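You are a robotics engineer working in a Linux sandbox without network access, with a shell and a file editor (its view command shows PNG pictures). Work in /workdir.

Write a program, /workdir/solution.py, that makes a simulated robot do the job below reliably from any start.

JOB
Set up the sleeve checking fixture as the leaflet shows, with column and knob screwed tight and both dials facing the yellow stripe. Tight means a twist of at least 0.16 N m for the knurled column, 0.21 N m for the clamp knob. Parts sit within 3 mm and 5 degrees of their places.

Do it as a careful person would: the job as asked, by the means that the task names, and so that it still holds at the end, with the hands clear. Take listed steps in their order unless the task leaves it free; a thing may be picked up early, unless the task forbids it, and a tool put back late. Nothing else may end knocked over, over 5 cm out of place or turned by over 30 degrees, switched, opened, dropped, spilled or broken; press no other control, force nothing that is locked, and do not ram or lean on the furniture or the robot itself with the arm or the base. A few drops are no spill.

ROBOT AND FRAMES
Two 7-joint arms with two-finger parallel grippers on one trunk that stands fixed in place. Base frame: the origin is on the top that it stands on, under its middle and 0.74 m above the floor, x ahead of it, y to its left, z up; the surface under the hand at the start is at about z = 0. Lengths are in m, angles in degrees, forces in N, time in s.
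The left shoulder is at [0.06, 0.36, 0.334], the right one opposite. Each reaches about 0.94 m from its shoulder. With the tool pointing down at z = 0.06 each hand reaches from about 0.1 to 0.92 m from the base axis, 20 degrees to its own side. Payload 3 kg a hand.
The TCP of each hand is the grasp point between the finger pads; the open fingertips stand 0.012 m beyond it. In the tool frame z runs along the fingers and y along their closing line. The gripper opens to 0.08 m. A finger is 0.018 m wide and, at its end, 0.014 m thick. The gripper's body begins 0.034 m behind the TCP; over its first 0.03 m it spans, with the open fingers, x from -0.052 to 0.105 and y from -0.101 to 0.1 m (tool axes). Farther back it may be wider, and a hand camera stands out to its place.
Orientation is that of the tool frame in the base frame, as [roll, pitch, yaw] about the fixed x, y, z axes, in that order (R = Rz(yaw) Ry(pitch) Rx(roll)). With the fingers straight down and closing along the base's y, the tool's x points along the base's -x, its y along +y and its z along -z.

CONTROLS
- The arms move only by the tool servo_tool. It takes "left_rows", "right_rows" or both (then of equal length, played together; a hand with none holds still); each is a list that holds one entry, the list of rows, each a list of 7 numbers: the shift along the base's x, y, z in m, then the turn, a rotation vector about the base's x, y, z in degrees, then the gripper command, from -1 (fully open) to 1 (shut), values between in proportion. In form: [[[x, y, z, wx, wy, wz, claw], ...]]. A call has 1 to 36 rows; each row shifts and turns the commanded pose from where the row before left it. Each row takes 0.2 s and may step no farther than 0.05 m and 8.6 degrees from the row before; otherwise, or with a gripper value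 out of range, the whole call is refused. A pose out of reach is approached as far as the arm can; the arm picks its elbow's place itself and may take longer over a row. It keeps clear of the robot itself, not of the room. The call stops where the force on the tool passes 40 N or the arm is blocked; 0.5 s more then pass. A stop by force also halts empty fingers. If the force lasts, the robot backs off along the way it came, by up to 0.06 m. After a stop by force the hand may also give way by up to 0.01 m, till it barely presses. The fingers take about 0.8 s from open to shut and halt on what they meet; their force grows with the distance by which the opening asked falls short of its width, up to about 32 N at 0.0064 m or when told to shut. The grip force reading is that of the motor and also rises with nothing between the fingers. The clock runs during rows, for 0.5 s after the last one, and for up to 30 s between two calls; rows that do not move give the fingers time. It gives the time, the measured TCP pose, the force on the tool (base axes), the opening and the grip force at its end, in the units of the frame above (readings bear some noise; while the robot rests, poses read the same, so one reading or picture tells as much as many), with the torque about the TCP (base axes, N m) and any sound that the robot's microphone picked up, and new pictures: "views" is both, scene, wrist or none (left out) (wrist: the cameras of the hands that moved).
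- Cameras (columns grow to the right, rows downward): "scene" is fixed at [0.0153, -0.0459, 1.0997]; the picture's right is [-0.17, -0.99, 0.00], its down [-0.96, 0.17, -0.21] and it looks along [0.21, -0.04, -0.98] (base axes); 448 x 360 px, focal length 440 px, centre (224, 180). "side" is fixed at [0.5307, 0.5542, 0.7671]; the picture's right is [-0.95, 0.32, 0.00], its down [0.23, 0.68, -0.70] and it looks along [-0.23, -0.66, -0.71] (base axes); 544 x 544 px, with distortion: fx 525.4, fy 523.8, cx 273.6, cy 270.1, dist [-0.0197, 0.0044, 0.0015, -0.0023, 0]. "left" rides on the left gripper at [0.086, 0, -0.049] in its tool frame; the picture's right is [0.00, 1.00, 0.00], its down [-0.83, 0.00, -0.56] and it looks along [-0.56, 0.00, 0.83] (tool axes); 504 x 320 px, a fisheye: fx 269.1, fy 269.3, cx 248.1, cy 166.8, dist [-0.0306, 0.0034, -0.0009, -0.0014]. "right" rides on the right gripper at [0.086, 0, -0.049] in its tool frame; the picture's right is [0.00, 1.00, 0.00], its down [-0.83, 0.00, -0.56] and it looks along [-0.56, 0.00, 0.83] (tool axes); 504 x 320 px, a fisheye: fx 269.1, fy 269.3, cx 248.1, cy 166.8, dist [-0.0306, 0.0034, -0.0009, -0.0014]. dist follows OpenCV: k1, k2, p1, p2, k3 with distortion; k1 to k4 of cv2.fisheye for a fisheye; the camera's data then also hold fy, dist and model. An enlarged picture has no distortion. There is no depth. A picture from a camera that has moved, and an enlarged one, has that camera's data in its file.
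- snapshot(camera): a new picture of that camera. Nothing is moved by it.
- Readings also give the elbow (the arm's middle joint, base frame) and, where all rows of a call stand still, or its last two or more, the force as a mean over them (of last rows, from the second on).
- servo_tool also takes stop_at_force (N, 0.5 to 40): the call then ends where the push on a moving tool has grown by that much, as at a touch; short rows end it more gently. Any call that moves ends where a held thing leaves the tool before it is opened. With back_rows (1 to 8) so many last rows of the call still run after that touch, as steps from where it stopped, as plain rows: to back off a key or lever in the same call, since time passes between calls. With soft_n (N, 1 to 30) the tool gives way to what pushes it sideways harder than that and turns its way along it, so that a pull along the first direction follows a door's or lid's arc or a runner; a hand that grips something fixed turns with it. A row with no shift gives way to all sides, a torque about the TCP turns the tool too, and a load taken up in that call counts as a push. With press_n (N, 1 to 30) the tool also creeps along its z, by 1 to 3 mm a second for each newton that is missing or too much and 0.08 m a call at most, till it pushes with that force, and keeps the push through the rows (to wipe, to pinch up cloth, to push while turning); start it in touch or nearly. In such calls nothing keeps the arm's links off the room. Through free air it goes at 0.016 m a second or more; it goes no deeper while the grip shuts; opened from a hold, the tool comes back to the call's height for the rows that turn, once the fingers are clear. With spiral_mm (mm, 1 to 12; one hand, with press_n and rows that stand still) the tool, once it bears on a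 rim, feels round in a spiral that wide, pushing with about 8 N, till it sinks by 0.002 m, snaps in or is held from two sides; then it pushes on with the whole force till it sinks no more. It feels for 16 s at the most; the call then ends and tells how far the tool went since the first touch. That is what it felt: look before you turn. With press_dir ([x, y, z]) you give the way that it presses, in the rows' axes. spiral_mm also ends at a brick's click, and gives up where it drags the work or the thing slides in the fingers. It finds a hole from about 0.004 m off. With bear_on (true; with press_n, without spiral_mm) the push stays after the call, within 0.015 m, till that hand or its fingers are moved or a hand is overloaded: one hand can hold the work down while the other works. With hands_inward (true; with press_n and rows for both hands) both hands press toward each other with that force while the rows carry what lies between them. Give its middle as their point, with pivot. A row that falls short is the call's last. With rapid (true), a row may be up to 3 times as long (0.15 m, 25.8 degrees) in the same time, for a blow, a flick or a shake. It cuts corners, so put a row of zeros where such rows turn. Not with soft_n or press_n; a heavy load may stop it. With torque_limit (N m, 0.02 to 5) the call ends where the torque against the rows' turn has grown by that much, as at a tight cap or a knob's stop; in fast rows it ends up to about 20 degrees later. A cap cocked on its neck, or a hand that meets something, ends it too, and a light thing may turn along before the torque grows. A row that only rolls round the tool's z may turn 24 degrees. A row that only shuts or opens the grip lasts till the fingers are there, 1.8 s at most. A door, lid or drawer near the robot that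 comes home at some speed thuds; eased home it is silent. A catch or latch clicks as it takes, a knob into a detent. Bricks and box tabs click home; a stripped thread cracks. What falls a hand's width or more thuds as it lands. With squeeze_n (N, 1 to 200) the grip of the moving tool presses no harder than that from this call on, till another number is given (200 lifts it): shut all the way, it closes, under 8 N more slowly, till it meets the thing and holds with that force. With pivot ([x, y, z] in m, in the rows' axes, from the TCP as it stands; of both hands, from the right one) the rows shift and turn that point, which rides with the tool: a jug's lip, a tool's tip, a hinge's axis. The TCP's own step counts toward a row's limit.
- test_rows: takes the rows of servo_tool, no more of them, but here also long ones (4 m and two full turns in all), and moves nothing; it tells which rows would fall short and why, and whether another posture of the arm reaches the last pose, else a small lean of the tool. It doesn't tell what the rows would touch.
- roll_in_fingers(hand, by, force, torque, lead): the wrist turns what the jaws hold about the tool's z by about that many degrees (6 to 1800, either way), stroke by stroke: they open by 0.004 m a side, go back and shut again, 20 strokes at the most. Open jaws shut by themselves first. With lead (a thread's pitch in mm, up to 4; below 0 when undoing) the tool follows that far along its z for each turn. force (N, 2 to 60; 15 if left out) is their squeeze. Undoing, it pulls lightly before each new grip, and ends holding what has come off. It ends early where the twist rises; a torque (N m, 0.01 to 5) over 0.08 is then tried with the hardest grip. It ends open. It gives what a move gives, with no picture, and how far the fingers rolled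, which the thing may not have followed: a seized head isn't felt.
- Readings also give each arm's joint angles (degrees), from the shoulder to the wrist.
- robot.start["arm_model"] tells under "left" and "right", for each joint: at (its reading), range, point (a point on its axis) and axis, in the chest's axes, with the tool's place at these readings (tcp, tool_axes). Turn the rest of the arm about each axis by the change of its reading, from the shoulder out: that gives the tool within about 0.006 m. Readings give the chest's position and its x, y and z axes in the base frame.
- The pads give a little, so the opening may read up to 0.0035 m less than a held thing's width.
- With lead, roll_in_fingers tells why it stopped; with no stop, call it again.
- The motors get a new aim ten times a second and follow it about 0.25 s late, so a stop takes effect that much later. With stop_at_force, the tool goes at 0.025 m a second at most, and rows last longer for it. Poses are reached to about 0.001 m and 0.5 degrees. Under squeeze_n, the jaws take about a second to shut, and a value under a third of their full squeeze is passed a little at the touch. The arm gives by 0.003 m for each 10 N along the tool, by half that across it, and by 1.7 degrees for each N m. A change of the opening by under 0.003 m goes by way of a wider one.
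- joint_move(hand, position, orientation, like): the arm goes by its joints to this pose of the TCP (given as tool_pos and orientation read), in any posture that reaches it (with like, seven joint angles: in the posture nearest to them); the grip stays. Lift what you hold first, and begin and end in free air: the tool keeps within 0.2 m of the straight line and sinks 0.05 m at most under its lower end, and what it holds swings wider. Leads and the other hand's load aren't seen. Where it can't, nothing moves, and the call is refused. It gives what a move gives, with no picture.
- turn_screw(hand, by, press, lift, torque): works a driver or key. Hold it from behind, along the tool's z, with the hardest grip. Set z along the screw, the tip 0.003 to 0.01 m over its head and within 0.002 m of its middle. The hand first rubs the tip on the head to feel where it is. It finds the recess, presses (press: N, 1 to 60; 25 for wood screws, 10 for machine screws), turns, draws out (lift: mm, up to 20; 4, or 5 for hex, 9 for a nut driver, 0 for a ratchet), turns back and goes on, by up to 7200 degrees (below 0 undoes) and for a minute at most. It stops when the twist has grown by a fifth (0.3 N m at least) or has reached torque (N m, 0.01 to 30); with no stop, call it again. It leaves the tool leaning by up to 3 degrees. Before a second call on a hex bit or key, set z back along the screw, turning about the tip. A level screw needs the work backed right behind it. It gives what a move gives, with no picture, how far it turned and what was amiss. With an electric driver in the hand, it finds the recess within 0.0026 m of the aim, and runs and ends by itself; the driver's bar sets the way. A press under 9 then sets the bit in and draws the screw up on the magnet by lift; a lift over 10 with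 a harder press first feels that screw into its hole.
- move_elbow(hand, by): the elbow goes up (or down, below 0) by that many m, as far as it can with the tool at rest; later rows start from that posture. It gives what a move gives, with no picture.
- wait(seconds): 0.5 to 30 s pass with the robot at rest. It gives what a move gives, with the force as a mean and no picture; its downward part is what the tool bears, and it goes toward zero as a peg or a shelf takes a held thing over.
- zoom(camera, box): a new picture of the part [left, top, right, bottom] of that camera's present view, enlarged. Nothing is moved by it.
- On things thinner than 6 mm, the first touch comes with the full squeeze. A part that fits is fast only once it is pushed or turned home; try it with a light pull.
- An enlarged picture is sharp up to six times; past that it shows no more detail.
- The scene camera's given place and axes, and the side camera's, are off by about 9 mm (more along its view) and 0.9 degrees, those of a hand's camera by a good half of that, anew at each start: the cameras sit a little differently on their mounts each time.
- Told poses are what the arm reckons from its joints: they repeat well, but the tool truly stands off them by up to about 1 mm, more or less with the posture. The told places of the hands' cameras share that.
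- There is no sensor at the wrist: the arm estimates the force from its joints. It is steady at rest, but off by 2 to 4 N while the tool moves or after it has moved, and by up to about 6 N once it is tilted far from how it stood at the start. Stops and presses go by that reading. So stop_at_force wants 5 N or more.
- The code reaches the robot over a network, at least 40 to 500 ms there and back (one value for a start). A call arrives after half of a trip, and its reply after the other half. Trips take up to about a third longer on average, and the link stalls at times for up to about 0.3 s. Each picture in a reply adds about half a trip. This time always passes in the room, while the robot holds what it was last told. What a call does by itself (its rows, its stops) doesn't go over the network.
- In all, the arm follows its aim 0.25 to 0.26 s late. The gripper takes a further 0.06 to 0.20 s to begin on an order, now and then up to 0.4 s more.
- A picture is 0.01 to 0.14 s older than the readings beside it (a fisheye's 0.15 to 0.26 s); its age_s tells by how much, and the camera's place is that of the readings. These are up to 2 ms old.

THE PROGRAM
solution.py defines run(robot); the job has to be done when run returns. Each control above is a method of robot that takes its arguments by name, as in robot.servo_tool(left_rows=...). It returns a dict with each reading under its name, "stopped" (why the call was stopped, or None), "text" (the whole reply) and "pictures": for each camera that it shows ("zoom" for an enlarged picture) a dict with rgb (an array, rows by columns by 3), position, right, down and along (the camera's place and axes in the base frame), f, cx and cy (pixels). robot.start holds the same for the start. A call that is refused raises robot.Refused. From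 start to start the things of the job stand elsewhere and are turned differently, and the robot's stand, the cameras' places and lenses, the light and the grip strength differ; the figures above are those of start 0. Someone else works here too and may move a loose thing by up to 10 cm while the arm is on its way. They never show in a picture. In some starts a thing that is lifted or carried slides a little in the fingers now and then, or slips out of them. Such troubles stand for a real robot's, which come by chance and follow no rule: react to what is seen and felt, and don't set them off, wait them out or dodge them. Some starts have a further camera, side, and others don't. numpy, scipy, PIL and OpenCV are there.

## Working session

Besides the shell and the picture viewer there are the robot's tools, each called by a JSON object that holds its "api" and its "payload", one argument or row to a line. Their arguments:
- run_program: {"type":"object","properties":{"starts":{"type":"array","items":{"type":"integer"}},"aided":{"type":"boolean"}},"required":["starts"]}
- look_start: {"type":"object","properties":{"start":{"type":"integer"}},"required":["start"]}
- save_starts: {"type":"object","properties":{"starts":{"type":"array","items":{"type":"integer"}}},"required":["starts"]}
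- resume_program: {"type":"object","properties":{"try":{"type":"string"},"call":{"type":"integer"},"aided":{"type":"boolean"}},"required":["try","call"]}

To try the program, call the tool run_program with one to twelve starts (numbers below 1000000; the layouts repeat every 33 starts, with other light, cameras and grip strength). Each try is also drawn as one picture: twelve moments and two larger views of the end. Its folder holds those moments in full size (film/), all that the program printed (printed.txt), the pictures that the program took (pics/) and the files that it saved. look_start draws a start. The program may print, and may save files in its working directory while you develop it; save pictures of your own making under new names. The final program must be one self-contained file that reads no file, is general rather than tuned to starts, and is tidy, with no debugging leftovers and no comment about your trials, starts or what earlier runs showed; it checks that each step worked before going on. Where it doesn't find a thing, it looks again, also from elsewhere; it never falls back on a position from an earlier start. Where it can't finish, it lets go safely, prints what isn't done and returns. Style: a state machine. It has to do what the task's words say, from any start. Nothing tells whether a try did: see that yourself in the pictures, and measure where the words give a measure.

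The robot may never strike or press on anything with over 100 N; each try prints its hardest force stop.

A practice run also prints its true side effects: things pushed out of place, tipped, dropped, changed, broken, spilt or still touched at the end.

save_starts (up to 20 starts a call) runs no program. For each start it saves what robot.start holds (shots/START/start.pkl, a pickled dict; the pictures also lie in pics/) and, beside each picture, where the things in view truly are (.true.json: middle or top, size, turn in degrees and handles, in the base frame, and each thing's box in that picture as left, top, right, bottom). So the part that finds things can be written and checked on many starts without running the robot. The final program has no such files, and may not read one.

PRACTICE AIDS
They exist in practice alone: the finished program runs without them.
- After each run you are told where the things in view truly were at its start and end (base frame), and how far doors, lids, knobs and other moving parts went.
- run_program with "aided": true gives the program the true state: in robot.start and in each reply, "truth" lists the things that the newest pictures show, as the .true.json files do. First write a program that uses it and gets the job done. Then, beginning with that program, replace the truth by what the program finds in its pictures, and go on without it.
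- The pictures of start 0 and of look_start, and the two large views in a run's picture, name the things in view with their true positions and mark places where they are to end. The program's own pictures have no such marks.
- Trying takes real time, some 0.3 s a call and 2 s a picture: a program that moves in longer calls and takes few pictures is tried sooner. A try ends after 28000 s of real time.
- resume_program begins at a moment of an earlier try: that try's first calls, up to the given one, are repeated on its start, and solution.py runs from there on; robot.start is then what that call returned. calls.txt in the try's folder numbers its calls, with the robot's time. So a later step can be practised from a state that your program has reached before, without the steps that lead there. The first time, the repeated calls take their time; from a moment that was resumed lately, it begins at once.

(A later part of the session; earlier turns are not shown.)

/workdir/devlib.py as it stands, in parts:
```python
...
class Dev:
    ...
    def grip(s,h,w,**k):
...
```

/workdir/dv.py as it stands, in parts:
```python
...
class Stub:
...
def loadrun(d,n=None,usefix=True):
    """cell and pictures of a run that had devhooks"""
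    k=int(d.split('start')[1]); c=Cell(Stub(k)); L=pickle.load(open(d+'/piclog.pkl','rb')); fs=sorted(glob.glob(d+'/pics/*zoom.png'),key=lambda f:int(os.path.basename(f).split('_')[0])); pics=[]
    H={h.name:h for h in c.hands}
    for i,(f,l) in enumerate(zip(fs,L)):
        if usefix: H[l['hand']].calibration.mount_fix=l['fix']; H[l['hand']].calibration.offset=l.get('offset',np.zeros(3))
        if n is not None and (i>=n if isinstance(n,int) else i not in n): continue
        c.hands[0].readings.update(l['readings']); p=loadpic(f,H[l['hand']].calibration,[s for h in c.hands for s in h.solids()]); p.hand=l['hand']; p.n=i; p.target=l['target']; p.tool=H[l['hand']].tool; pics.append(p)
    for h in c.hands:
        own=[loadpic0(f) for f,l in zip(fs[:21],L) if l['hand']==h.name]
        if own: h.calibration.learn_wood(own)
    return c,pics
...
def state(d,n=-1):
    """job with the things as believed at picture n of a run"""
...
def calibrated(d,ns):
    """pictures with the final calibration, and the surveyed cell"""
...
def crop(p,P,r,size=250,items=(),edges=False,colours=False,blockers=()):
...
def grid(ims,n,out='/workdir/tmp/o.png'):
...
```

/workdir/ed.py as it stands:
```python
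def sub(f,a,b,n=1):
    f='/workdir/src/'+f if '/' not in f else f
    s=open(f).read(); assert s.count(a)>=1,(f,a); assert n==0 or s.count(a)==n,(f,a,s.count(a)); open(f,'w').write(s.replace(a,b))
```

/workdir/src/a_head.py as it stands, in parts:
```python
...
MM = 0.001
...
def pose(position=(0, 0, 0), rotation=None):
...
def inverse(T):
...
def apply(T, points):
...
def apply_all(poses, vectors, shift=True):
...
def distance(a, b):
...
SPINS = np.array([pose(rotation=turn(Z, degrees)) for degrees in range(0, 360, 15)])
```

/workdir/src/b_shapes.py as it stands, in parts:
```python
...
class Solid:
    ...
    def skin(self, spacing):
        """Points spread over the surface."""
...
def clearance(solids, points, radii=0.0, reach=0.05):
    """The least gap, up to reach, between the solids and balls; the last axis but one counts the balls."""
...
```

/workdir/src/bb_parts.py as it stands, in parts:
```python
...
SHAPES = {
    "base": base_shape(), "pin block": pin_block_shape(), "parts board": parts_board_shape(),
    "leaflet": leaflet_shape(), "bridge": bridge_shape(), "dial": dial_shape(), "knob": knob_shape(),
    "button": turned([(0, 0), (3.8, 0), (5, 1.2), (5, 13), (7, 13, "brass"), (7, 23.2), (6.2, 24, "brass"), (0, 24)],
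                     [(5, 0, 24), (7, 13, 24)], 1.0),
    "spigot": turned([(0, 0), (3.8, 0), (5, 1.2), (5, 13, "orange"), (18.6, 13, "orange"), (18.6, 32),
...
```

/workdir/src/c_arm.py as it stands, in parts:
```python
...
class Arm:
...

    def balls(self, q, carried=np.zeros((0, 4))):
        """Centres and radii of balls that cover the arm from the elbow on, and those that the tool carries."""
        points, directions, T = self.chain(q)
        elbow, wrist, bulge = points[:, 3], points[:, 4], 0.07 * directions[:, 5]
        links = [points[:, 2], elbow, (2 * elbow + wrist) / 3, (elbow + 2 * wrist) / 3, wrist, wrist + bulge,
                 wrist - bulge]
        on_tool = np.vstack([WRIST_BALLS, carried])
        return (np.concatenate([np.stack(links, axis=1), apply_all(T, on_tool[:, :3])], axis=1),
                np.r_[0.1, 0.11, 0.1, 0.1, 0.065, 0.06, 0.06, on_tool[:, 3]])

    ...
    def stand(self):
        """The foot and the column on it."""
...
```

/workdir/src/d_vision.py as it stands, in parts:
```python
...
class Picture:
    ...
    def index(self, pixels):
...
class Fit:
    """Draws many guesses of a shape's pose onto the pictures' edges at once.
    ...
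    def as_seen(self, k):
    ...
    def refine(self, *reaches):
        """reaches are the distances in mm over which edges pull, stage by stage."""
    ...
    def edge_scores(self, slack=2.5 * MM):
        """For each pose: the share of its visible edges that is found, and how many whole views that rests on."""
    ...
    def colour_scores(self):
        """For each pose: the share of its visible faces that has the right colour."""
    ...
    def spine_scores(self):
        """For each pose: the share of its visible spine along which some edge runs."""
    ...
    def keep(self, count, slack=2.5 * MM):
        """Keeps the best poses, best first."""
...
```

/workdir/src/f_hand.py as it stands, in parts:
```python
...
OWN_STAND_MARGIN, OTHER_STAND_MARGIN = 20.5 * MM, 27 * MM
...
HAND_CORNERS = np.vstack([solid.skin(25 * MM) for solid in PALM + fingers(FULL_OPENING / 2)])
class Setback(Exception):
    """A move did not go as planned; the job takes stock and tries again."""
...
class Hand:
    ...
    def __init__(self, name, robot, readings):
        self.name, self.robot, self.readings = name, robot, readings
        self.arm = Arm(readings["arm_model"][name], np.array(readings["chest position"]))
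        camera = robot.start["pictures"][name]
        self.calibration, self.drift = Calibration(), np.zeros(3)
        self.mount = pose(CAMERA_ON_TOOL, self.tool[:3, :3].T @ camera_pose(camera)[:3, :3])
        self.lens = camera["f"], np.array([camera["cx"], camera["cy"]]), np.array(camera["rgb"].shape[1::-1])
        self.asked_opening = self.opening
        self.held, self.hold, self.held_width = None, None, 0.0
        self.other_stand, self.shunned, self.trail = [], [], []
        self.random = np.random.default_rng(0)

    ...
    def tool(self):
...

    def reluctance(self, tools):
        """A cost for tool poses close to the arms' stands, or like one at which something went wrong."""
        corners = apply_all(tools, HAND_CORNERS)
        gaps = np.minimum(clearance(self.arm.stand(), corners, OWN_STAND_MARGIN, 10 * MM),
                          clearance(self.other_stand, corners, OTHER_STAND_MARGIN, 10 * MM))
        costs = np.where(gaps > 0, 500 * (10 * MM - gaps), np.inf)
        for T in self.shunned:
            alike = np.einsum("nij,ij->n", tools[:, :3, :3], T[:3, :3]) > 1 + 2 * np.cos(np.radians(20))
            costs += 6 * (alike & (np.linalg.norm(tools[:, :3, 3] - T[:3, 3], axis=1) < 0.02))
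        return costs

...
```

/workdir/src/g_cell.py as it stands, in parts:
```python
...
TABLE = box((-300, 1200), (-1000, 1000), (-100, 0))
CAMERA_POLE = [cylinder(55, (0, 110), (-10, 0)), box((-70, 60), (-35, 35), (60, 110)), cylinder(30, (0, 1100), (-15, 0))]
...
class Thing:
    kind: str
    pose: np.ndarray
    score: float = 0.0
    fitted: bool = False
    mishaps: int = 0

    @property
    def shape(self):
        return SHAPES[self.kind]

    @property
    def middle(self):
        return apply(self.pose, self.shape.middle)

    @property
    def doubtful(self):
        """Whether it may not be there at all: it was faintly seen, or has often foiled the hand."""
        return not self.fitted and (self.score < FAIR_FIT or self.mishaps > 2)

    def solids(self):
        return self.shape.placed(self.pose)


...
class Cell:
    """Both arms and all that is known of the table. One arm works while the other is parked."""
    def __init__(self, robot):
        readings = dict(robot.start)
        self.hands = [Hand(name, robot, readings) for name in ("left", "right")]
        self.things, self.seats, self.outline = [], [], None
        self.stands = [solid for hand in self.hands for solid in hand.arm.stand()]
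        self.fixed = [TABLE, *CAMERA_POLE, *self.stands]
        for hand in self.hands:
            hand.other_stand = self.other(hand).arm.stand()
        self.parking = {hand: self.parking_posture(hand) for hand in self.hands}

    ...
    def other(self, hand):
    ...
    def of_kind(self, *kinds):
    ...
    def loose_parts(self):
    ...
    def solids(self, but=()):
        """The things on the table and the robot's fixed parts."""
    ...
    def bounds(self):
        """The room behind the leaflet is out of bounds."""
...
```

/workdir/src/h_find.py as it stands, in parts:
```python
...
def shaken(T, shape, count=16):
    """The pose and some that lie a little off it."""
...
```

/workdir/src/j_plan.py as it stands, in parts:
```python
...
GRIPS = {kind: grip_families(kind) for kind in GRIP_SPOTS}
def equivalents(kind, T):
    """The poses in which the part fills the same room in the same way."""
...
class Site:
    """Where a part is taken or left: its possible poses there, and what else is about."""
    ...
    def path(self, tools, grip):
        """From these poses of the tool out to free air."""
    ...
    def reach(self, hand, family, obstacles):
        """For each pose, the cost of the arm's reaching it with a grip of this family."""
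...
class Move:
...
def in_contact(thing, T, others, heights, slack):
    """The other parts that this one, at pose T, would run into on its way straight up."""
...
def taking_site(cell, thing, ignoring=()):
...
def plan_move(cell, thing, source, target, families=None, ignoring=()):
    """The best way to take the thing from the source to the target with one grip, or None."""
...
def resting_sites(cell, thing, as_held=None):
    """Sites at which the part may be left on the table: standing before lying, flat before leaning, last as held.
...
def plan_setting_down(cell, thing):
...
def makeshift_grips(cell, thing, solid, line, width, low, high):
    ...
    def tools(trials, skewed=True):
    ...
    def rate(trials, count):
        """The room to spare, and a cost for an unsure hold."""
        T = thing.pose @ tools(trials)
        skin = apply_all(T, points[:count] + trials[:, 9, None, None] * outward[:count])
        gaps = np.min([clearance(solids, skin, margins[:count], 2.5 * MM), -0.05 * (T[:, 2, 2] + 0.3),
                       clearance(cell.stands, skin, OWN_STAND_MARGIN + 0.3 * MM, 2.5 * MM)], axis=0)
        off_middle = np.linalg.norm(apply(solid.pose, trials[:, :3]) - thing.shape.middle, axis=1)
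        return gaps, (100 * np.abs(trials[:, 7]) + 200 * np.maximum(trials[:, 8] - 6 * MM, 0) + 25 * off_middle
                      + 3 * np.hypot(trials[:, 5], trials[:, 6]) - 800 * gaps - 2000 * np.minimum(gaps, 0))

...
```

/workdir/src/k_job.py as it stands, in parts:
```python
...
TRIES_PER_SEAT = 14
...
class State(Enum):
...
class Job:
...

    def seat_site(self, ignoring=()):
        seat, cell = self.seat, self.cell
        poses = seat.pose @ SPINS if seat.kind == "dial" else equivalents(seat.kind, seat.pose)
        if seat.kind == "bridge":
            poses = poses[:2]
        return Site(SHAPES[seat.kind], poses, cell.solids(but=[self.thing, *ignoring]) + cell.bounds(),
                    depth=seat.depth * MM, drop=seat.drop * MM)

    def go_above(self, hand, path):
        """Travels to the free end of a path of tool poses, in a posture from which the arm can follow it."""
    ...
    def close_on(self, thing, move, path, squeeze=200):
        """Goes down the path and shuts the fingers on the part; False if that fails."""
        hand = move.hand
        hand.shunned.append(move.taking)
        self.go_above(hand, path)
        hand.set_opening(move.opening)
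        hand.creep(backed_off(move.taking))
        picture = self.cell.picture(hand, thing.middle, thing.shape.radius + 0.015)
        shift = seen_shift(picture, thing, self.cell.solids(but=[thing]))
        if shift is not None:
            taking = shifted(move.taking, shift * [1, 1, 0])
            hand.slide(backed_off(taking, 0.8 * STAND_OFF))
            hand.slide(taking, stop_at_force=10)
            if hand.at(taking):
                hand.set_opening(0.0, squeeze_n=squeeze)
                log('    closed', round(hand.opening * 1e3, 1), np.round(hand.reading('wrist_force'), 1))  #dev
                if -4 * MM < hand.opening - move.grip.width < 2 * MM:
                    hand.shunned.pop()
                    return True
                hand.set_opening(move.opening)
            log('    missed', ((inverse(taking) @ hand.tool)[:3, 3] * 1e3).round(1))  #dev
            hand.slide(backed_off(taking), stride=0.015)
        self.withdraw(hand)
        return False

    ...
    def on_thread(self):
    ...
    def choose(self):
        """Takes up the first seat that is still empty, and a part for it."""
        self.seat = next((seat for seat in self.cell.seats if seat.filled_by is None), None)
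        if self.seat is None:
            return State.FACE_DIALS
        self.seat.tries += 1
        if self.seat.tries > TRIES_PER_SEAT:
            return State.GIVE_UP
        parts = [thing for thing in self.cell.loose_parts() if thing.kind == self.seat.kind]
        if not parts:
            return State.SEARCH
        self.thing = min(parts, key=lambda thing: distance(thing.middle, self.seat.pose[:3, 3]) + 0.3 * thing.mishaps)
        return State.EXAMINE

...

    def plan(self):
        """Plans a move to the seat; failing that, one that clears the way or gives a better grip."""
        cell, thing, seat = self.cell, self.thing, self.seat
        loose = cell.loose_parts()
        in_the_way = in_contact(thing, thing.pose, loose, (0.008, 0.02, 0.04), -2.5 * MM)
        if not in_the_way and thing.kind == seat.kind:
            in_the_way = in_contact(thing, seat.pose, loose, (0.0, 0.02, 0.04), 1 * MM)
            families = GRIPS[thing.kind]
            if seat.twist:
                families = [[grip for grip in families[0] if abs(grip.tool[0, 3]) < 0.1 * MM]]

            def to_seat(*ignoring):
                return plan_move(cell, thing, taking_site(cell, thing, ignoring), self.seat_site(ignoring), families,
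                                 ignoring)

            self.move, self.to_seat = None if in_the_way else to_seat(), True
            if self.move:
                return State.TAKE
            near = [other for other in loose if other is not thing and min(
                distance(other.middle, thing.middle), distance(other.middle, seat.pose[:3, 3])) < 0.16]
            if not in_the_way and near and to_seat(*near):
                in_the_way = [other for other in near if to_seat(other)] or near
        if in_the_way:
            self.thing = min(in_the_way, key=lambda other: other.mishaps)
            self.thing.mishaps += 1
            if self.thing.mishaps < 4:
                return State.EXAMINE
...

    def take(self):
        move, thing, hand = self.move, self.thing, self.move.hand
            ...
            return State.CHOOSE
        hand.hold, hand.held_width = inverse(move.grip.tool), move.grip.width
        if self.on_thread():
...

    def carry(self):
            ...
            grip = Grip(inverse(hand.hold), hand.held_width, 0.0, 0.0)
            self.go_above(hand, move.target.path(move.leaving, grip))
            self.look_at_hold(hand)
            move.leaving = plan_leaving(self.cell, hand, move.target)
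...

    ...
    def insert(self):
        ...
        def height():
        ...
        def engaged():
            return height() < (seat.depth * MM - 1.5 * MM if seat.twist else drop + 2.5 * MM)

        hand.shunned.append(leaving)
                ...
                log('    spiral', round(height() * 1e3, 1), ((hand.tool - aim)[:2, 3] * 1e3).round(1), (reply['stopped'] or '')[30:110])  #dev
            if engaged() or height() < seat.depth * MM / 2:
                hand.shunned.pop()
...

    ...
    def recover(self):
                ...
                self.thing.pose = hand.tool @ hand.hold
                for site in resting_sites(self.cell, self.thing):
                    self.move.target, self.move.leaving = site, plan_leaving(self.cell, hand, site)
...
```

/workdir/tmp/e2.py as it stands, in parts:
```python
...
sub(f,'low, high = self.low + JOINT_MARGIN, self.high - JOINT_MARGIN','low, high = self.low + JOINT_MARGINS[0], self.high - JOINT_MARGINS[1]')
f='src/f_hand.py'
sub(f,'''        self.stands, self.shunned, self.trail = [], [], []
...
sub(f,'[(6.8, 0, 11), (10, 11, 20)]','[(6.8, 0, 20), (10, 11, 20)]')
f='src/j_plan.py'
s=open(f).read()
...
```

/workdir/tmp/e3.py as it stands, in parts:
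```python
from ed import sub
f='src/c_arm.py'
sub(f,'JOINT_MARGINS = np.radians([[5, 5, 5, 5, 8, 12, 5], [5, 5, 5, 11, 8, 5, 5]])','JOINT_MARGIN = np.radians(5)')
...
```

```bash
cd /workdir; export PYTHONPATH=.:$PYTHONPATH OMP_NUM_THREADS=1 OPENBLAS_NUM_THREADS=1; cat > tmp/e5.py <<'E'
from ed import sub
f='src/j_plan.py'
sub(f,'''        gaps = np.min([clearance(solids, skin, margins[:count], 2.5 * MM), -0.05 * (T[:, 2, 2] + 0.3),
                       clearance(cell.stands, skin, OWN_STAND_MARGIN + 0.3 * MM, 2.5 * MM)], axis=0)
''','''        in_reach = np.maximum(*(hand.arm.roughly_in_reach(T) for hand in cell.hands))
        gaps = np.min([clearance(solids, skin, margins[:count], 2.5 * MM), -0.05 * (T[:, 2, 2] + 0.3), 0.2 * in_reach,
                       clearance(cell.stands, skin, OWN_STAND_MARGIN + 0.3 * MM, 2.5 * MM)], axis=0)
''')
sub('src/c_arm.py','''    def balls(self, q,''','''    def roughly_in_reach(self, tools):
        """How far the wrist is inside the shell round the shoulder that it can reach."""
        spans = np.linalg.norm(tools[:, :3, 3] - 0.21 * tools[:, :3, 2] - self.points[1], axis=1)
        return np.minimum(spans - 0.32, 0.74 - spans)

    def balls(self, q,''')
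E
python3 tmp/e5.py; python3 -c "
from dv import *
c=Cell(Stub(0)); print(c.hands[0].arm.points.round(3))"; python3 tmp/a3.py | sed 's/np.float64//g' | cut -c1-400; python3 tmp/a2.py 32:knob 32:knob 8:washer 28:bush:.171:.381
```

```text
[[ 0.06   0.36   0.334]
 [ 0.06   0.36   0.334]
 [ 0.151  0.296  0.63 ]
 [ 0.211  0.247  0.601]
 [ 0.509  0.     0.532]
 [ 0.509  0.     0.532]
 [ 0.576 -0.056  0.425]]
2020
left 0 55
right 0 55
[(2.6), (2.3), (4.1), (1.9), (2.0), (2.0), (3.1), (2.2), (2.0), (2.7), (1.8), (2.3), (2.0), (2.6), (1.9), (2.4), (2.1), (2.4), (2.2), (2.4)]
[array([ 0.38, -0.54,  0.  ]), array([ 0.18, -0.02,  0.  ]), array([ 0.48, -0.54,  0.  ])]
[(array([-0.51, -0.17, -0.85]), array([ 0.1831, -0.3579,  0.0233])), (array([-0.52, -0.18, -0.84]), array([ 0.1796, -0.358 ,  0.0246])), (array([-0.5 , -0.21, -0.84]), array([ 0.1814, -0.3573,  0.0248])), (array([-0.48, -0.22, -0.85]), array([ 0.1821, -0.3573,  0.0246])), (array([-0.51, -0.17, -0.85]), array([ 0.1805, -0.3582,  0.0247]))]
32:knob NONE [(33, 46), (19, 0)] 6s
32:knob NONE [(33, 46), (19, 0)] 6s
8:washer right w 26 slack 4.6 cost 5.1 0.8 z [-0.33 -0.71 -0.62] xz 0.78 skew 6 left at [ 0.18  -0.02   0.002] 0 3s
28:bush:.171:.381 left w 20 slack 4.6 cost 6.4 0.8 z [-0.65 -0.45 -0.61] xz 0.79 skew 6 left at [ 0.38  0.52 -0.  ] 0 4s
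```

```bash
cd /workdir; export PYTHONPATH=.:$PYTHONPATH OMP_NUM_THREADS=1 OPENBLAS_NUM_THREADS=1; cat > tmp/e5.py <<'E'
from ed import sub
f='src/j_plan.py'
sub(f,'''        in_reach = np.maximum(*(hand.arm.roughly_in_reach(T) for hand in cell.hands))
        gaps = np.min([clearance(solids, skin, margins[:count], 2.5 * MM), -0.05 * (T[:, 2, 2] + 0.3), 0.2 * in_reach,
                       clearance(cell.stands, skin, OWN_STAND_MARGIN + 0.3 * MM, 2.5 * MM)], axis=0)
''','''        leeway = np.max([np.minimum(0.2 * hand.arm.roughly_in_reach(T), hand.room_by_stands(skin[:, :200]) - 0.2 * MM)
                         for hand in cell.hands], axis=0)
        gaps = np.min([clearance(solids, skin, margins[:count], 2.5 * MM), -0.05 * (T[:, 2, 2] + 0.3), leeway], axis=0)
''')
f='src/f_hand.py'
sub(f,'''        corners = apply_all(tools, HAND_CORNERS)
        gaps = np.minimum(clearance(self.arm.stand(), corners, OWN_STAND_MARGIN, 10 * MM),
                          clearance(self.other_stand, corners, OTHER_STAND_MARGIN, 10 * MM))
''','''        gaps = self.room_by_stands(apply_all(tools, HAND_CORNERS))
''')
sub(f,'''    def reluctance(self''','''    def room_by_stands(self, points):
        """How much nearer to the arms' stands the robot would let these points of the hand come, up to 10 mm."""
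        return np.minimum(clearance(self.stand, points, OWN_STAND_MARGIN, 10 * MM),
                          clearance(self.other_stand, points, OTHER_STAND_MARGIN, 10 * MM))

    def reluctance(self''')
sub(f,'self.other_stand, self.shunned, self.trail = [], [], []','self.stand, self.other_stand = self.arm.stand(), []\n        self.shunned, self.trail = [], []')
f='src/g_cell.py'
sub(f,'''        self.stands = [solid for hand in self.hands for solid in hand.arm.stand()]
        self.fixed = [TABLE, *CAMERA_POLE, *self.stands]
        for hand in self.hands:
            hand.other_stand = self.other(hand).arm.stand()
''','''        self.fixed = [TABLE, *CAMERA_POLE, *self.hands[0].stand, *self.hands[1].stand]
        for hand in self.hands:
            hand.other_stand = self.other(hand).stand
''')
E
python3 tmp/e5.py; python3 tmp/a3.py | sed 's/np.float64//g' | cut -c1-400; python3 tmp/a2.py 32:knob 8:washer 28:bush:.171:.381
```

```text
2020
left 0 9
right 9 9
[(2.1), (1.8), (2.1), (3.0), (1.8), (3.0), (1.9), (1.8), (1.8)]
[array([ 0.38, -0.54,  0.  ]), array([ 0.18, -0.02,  0.  ]), array([ 0.48, -0.54,  0.  ])]
[(array([-0.73, -0.19, -0.65]), array([ 0.1809, -0.357 ,  0.0239])), (array([-0.74, -0.18, -0.65]), array([ 0.1807, -0.3573,  0.0242])), (array([-0.73, -0.19, -0.65]), array([ 0.1809, -0.357 ,  0.0239])), (array([-0.73, -0.18, -0.66]), array([ 0.1812, -0.3569,  0.0235])), (array([-0.74, -0.18, -0.65]), array([ 0.1807, -0.3573,  0.0242]))]
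32:knob right w 33 slack 9.0 cost 8.6 1.6 z [-0.74 -0.18 -0.65] xz 0.74 skew 9 left at [ 0.38 -0.54 -0.  ] 0 3s
8:washer right w 26 slack 3.7 cost 5.3 0.0 z [-0.43 -0.64 -0.64] xz 0.77 skew 2 left at [ 0.18 -0.02 -0.  ] 0 3s
28:bush:.171:.381 left w 20 slack 5.7 cost 5.7 0.0 z [-0.68 -0.45 -0.58] xz 0.81 skew 8 left at [ 0.38  0.52 -0.  ] 0 4s
```

```bash
cd /workdir; export PYTHONPATH=.:$PYTHONPATH OMP_NUM_THREADS=1 OPENBLAS_NUM_THREADS=1; cat > tmp/e6.py <<'E'
from ed import sub
f='src/k_job.py'
s=open(f).read()
a=s.index('    def plan(self):'); b=s.index('    def take(self):')
s=s[:a]+'''    def plan(self):
        """Plans a move to the seat; failing that, one that clears the way or gives a better grip."""
        cell, thing, seat = self.cell, self.thing, self.seat
        loose = cell.loose_parts()
        in_the_way = in_contact(thing, thing.pose, loose, (0.008, 0.02, 0.04), -2.5 * MM)
        if not in_the_way and thing.kind == seat.kind:
            in_the_way = in_contact(thing, seat.pose, loose, (0.0, 0.02, 0.04), 1 * MM)
            self.move, self.to_seat = None if in_the_way else self.plan_seating(), True
            if self.move:
                return State.TAKE
            near = self.neighbours(thing.middle, seat.pose[:3, 3])
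            if not in_the_way and near and self.plan_seating(*near):
                in_the_way = [other for other in near if self.plan_seating(other)] or near
        if self.turn_to(in_the_way):
            return State.EXAMINE
        self.move, self.to_seat = None if self.on_thread() else plan_setting_down(cell, thing), False
        if self.move:
            return State.TAKE
        thing.mishaps += 1
        if self.turn_to(self.neighbours(thing.middle)):
            return State.EXAMINE
        raise Setback(f"there is no way to grip the {thing.kind}")

'''+s[b:]
open(f,'w').write(s)
sub(f,'''    def seat_site(self, ignoring=()):
        seat, cell = self.seat, self.cell
        poses = seat.pose @ SPINS if seat.kind == "dial" else equivalents(seat.kind, seat.pose)
        if seat.kind == "bridge":
            poses = poses[:2]
        return Site(SHAPES[seat.kind], poses, cell.solids(but=[self.thing, *ignoring]) + cell.bounds(),
                    depth=seat.depth * MM, drop=seat.drop * MM)
''','''    def plan_seating(self, *ignoring):
        """A move of the part straight to its seat, as if these other parts were out of the way; or None."""
        cell, thing, seat = self.cell, self.thing, self.seat
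        target = Site(thing.shape, seat.pose @ SPINS[::12 if seat.kind == "bridge" else 1],
                      cell.solids(but=[thing, *ignoring]) + cell.bounds(), depth=seat.depth * MM, drop=seat.drop * MM)
        families = GRIPS[thing.kind]
        if seat.twist:
            families = [[grip for grip in families[0] if abs(grip.tool[0, 3]) < 0.1 * MM]]
        return plan_move(cell, thing, taking_site(cell, thing, ignoring), target, families, ignoring)

    def neighbours(self, *places):
        """The other loose parts near these places, the nearest first."""
        gaps = {other: min(distance(other.middle, place) for place in places) - other.shape.radius
                for other in self.cell.loose_parts() if other is not self.thing}
        return sorted((other for other in gaps if gaps[other] < 0.14), key=gaps.get)

    def turn_to(self, in_the_way):
        """Goes on with one of these parts instead, unless all have been turned to too often."""
        other = min(in_the_way, key=lambda each: each.shifts, default=None)
        if other is None or other.shifts > 2:
            return False
        other.shifts += 1
        self.thing = other
        return True
''')
sub('src/g_cell.py','''    mishaps: int = 0
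''','''    mishaps: int = 0
    shifts: int = 0
''')
sub(f,'''        if not parts:
            return State.SEARCH
        self.thing = min(parts, key=lambda thing: distance(thing.middle, self.seat.pose[:3, 3]) + 0.3 * thing.mishaps)
''','''        if all(thing.doubtful for thing in parts) and (not parts or self.seat.tries % 5 == 1):
            return State.SEARCH
        self.thing = min(parts, key=lambda thing: (thing.doubtful, distance(thing.middle, self.seat.pose[:3, 3])
                                                   + 0.3 * thing.mishaps))
''')
sub(f,'''        if self.seat.tries > TRIES_PER_SEAT:
            return State.GIVE_UP
        parts''','''        if self.seat.tries > TRIES_PER_SEAT:
            self.trouble = f"the {self.seat.kind} could not be put in its place"
            return State.GIVE_UP
        parts''')
sub(f,'''                if -4 * MM < hand.opening - move.grip.width < 2 * MM:''','''                if -4 * MM < hand.opening - move.grip.width < (2 if self.to_seat else 6) * MM:''')
sub(f,'hand.hold, hand.held_width = inverse(move.grip.tool), move.grip.width','hand.hold, hand.held_width = inverse(move.grip.tool), max(move.grip.width, hand.opening)')
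sub(f,'''            return height() < (seat.depth * MM - 1.5 * MM if seat.twist else drop + 2.5 * MM)
''','''            return height() < (seat.depth * MM - 1.5 * MM if seat.twist else max(drop + 2.5 * MM, seat.depth * MM / 2))
''')
sub(f,'if engaged() or height() < seat.depth * MM / 2:','if engaged():')
sub(f,'''            self.go_above(hand, move.target.path(move.leaving, grip))
''','''            hand.shunned.append(move.leaving)
            self.go_above(hand, move.target.path(move.leaving, grip))
            hand.shunned.pop()
''')
sub(f,'resting_sites(self.cell, self.thing):','resting_sites(self.cell, self.thing, self.thing.pose):')
E
python3 tmp/e6.py; cat > tmp/a4.py <<'E'
from dv import *
d='runs/027_start6'; ns=[203,204,205,206,207,208,215,216]
c,pics=calibrated(d,ns); L=pickle.load(open(d+'/piclog.pkl','rb')); ims=[]
for p in pics:
    l=L[p.n]; held=[t for t in l['things'] if t[3]]
    if held: T=p.tool@L[206]['hold']
    else:
        j,cc=state(d,p.n); T=min([t.pose for t in cc.of_kind('dial')],key=lambda T:distance(T[:2,3],p.target[:2]))
        if p.n<209: T=[t for t in state(d,212)[1].of_kind('dial') if t.middle[1]<0.06][0].pose
    f=Fit(SHAPES['dial'],shaken(T,SHAPES['dial']),[p],(),samples=300).refine(2,1,.5).keep(1)
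    print(p.n,f.edge_scores()[0].round(2),f.edge_scores()[1].round(2),f.colour_scores().round(2),f.spine_scores().round(2),f.score.round(2))
    ims.append(crop(p,apply(T,SHAPES['dial'].middle),0.065,300,[(SHAPES['dial'],f.as_seen(0)[0])]))
grid(ims,4)
E
python3 tmp/a4.py
```

```text
203 [0.68] [0.88] [0.28] [0.2] [0.25]
204 [0.68] [0.89] [0.79] [0.86] [0.64]
205 [0.66] [0.89] [0.75] [1.] [0.62]
206 [0.53] [1.] [0.15] [0.07] [0.13]
207 [0.48] [1.] [1.] [0.43] [0.4]
208 [0.49] [1.] [0.3] [0.5] [0.21]
215 [0.49] [1.] [0.19] [0.5] [0.16]
216 [0.49] [1.] [0.16] [0.43] [0.14]
```

View /workdir/tmp/o.png

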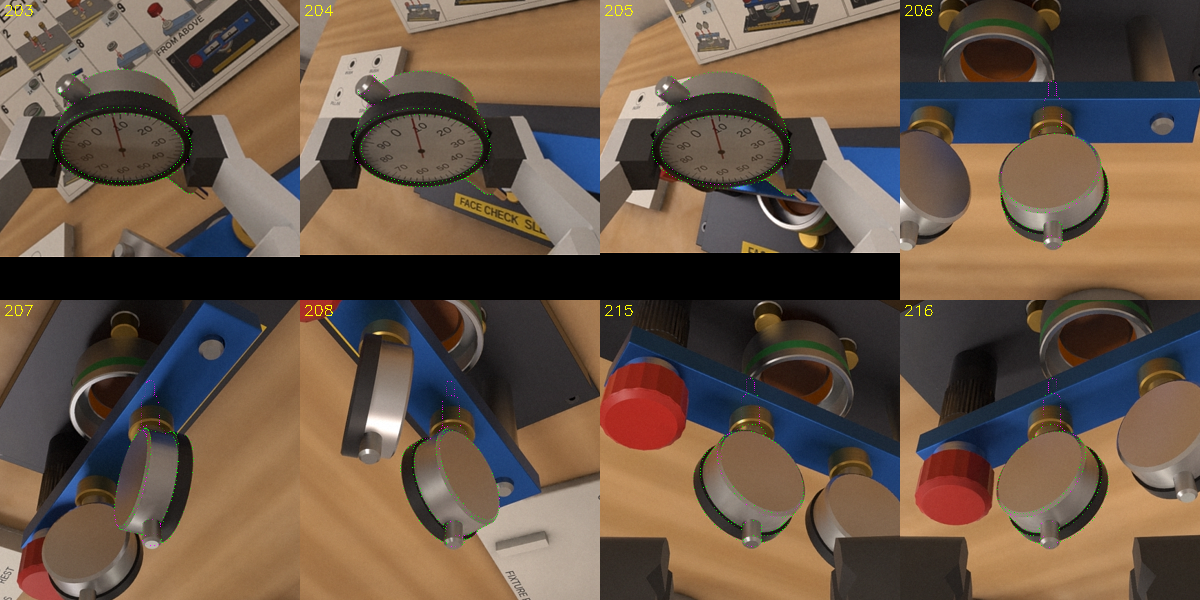

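```bash
cd /workdir && wc -l src/*.py && cat build.sh && ls runs | tail -5
```

```text
    94 src/a_head.py
   205 src/b_shapes.py
   106 src/bb_parts.py
   128 src/c_arm.py
   309 src/d_vision.py
   212 src/f_hand.py
   206 src/g_cell.py
   317 src/h_find.py
   135 src/i_survey.py
   378 src/j_plan.py
   443 src/k_job.py
  2533 total
#!/bin/bash
# build.sh dev|final
cd /workdir
if [ "$1" = final ]; then cat src/*.py | grep -v '#dev$' > solution.py; else cat src/*.py devhooks.py > solution.py; fi
python3 -m py_compile solution.py && wc -l solution.py
027_start4
027_start6
028_start0
029_start4
030_start0
```

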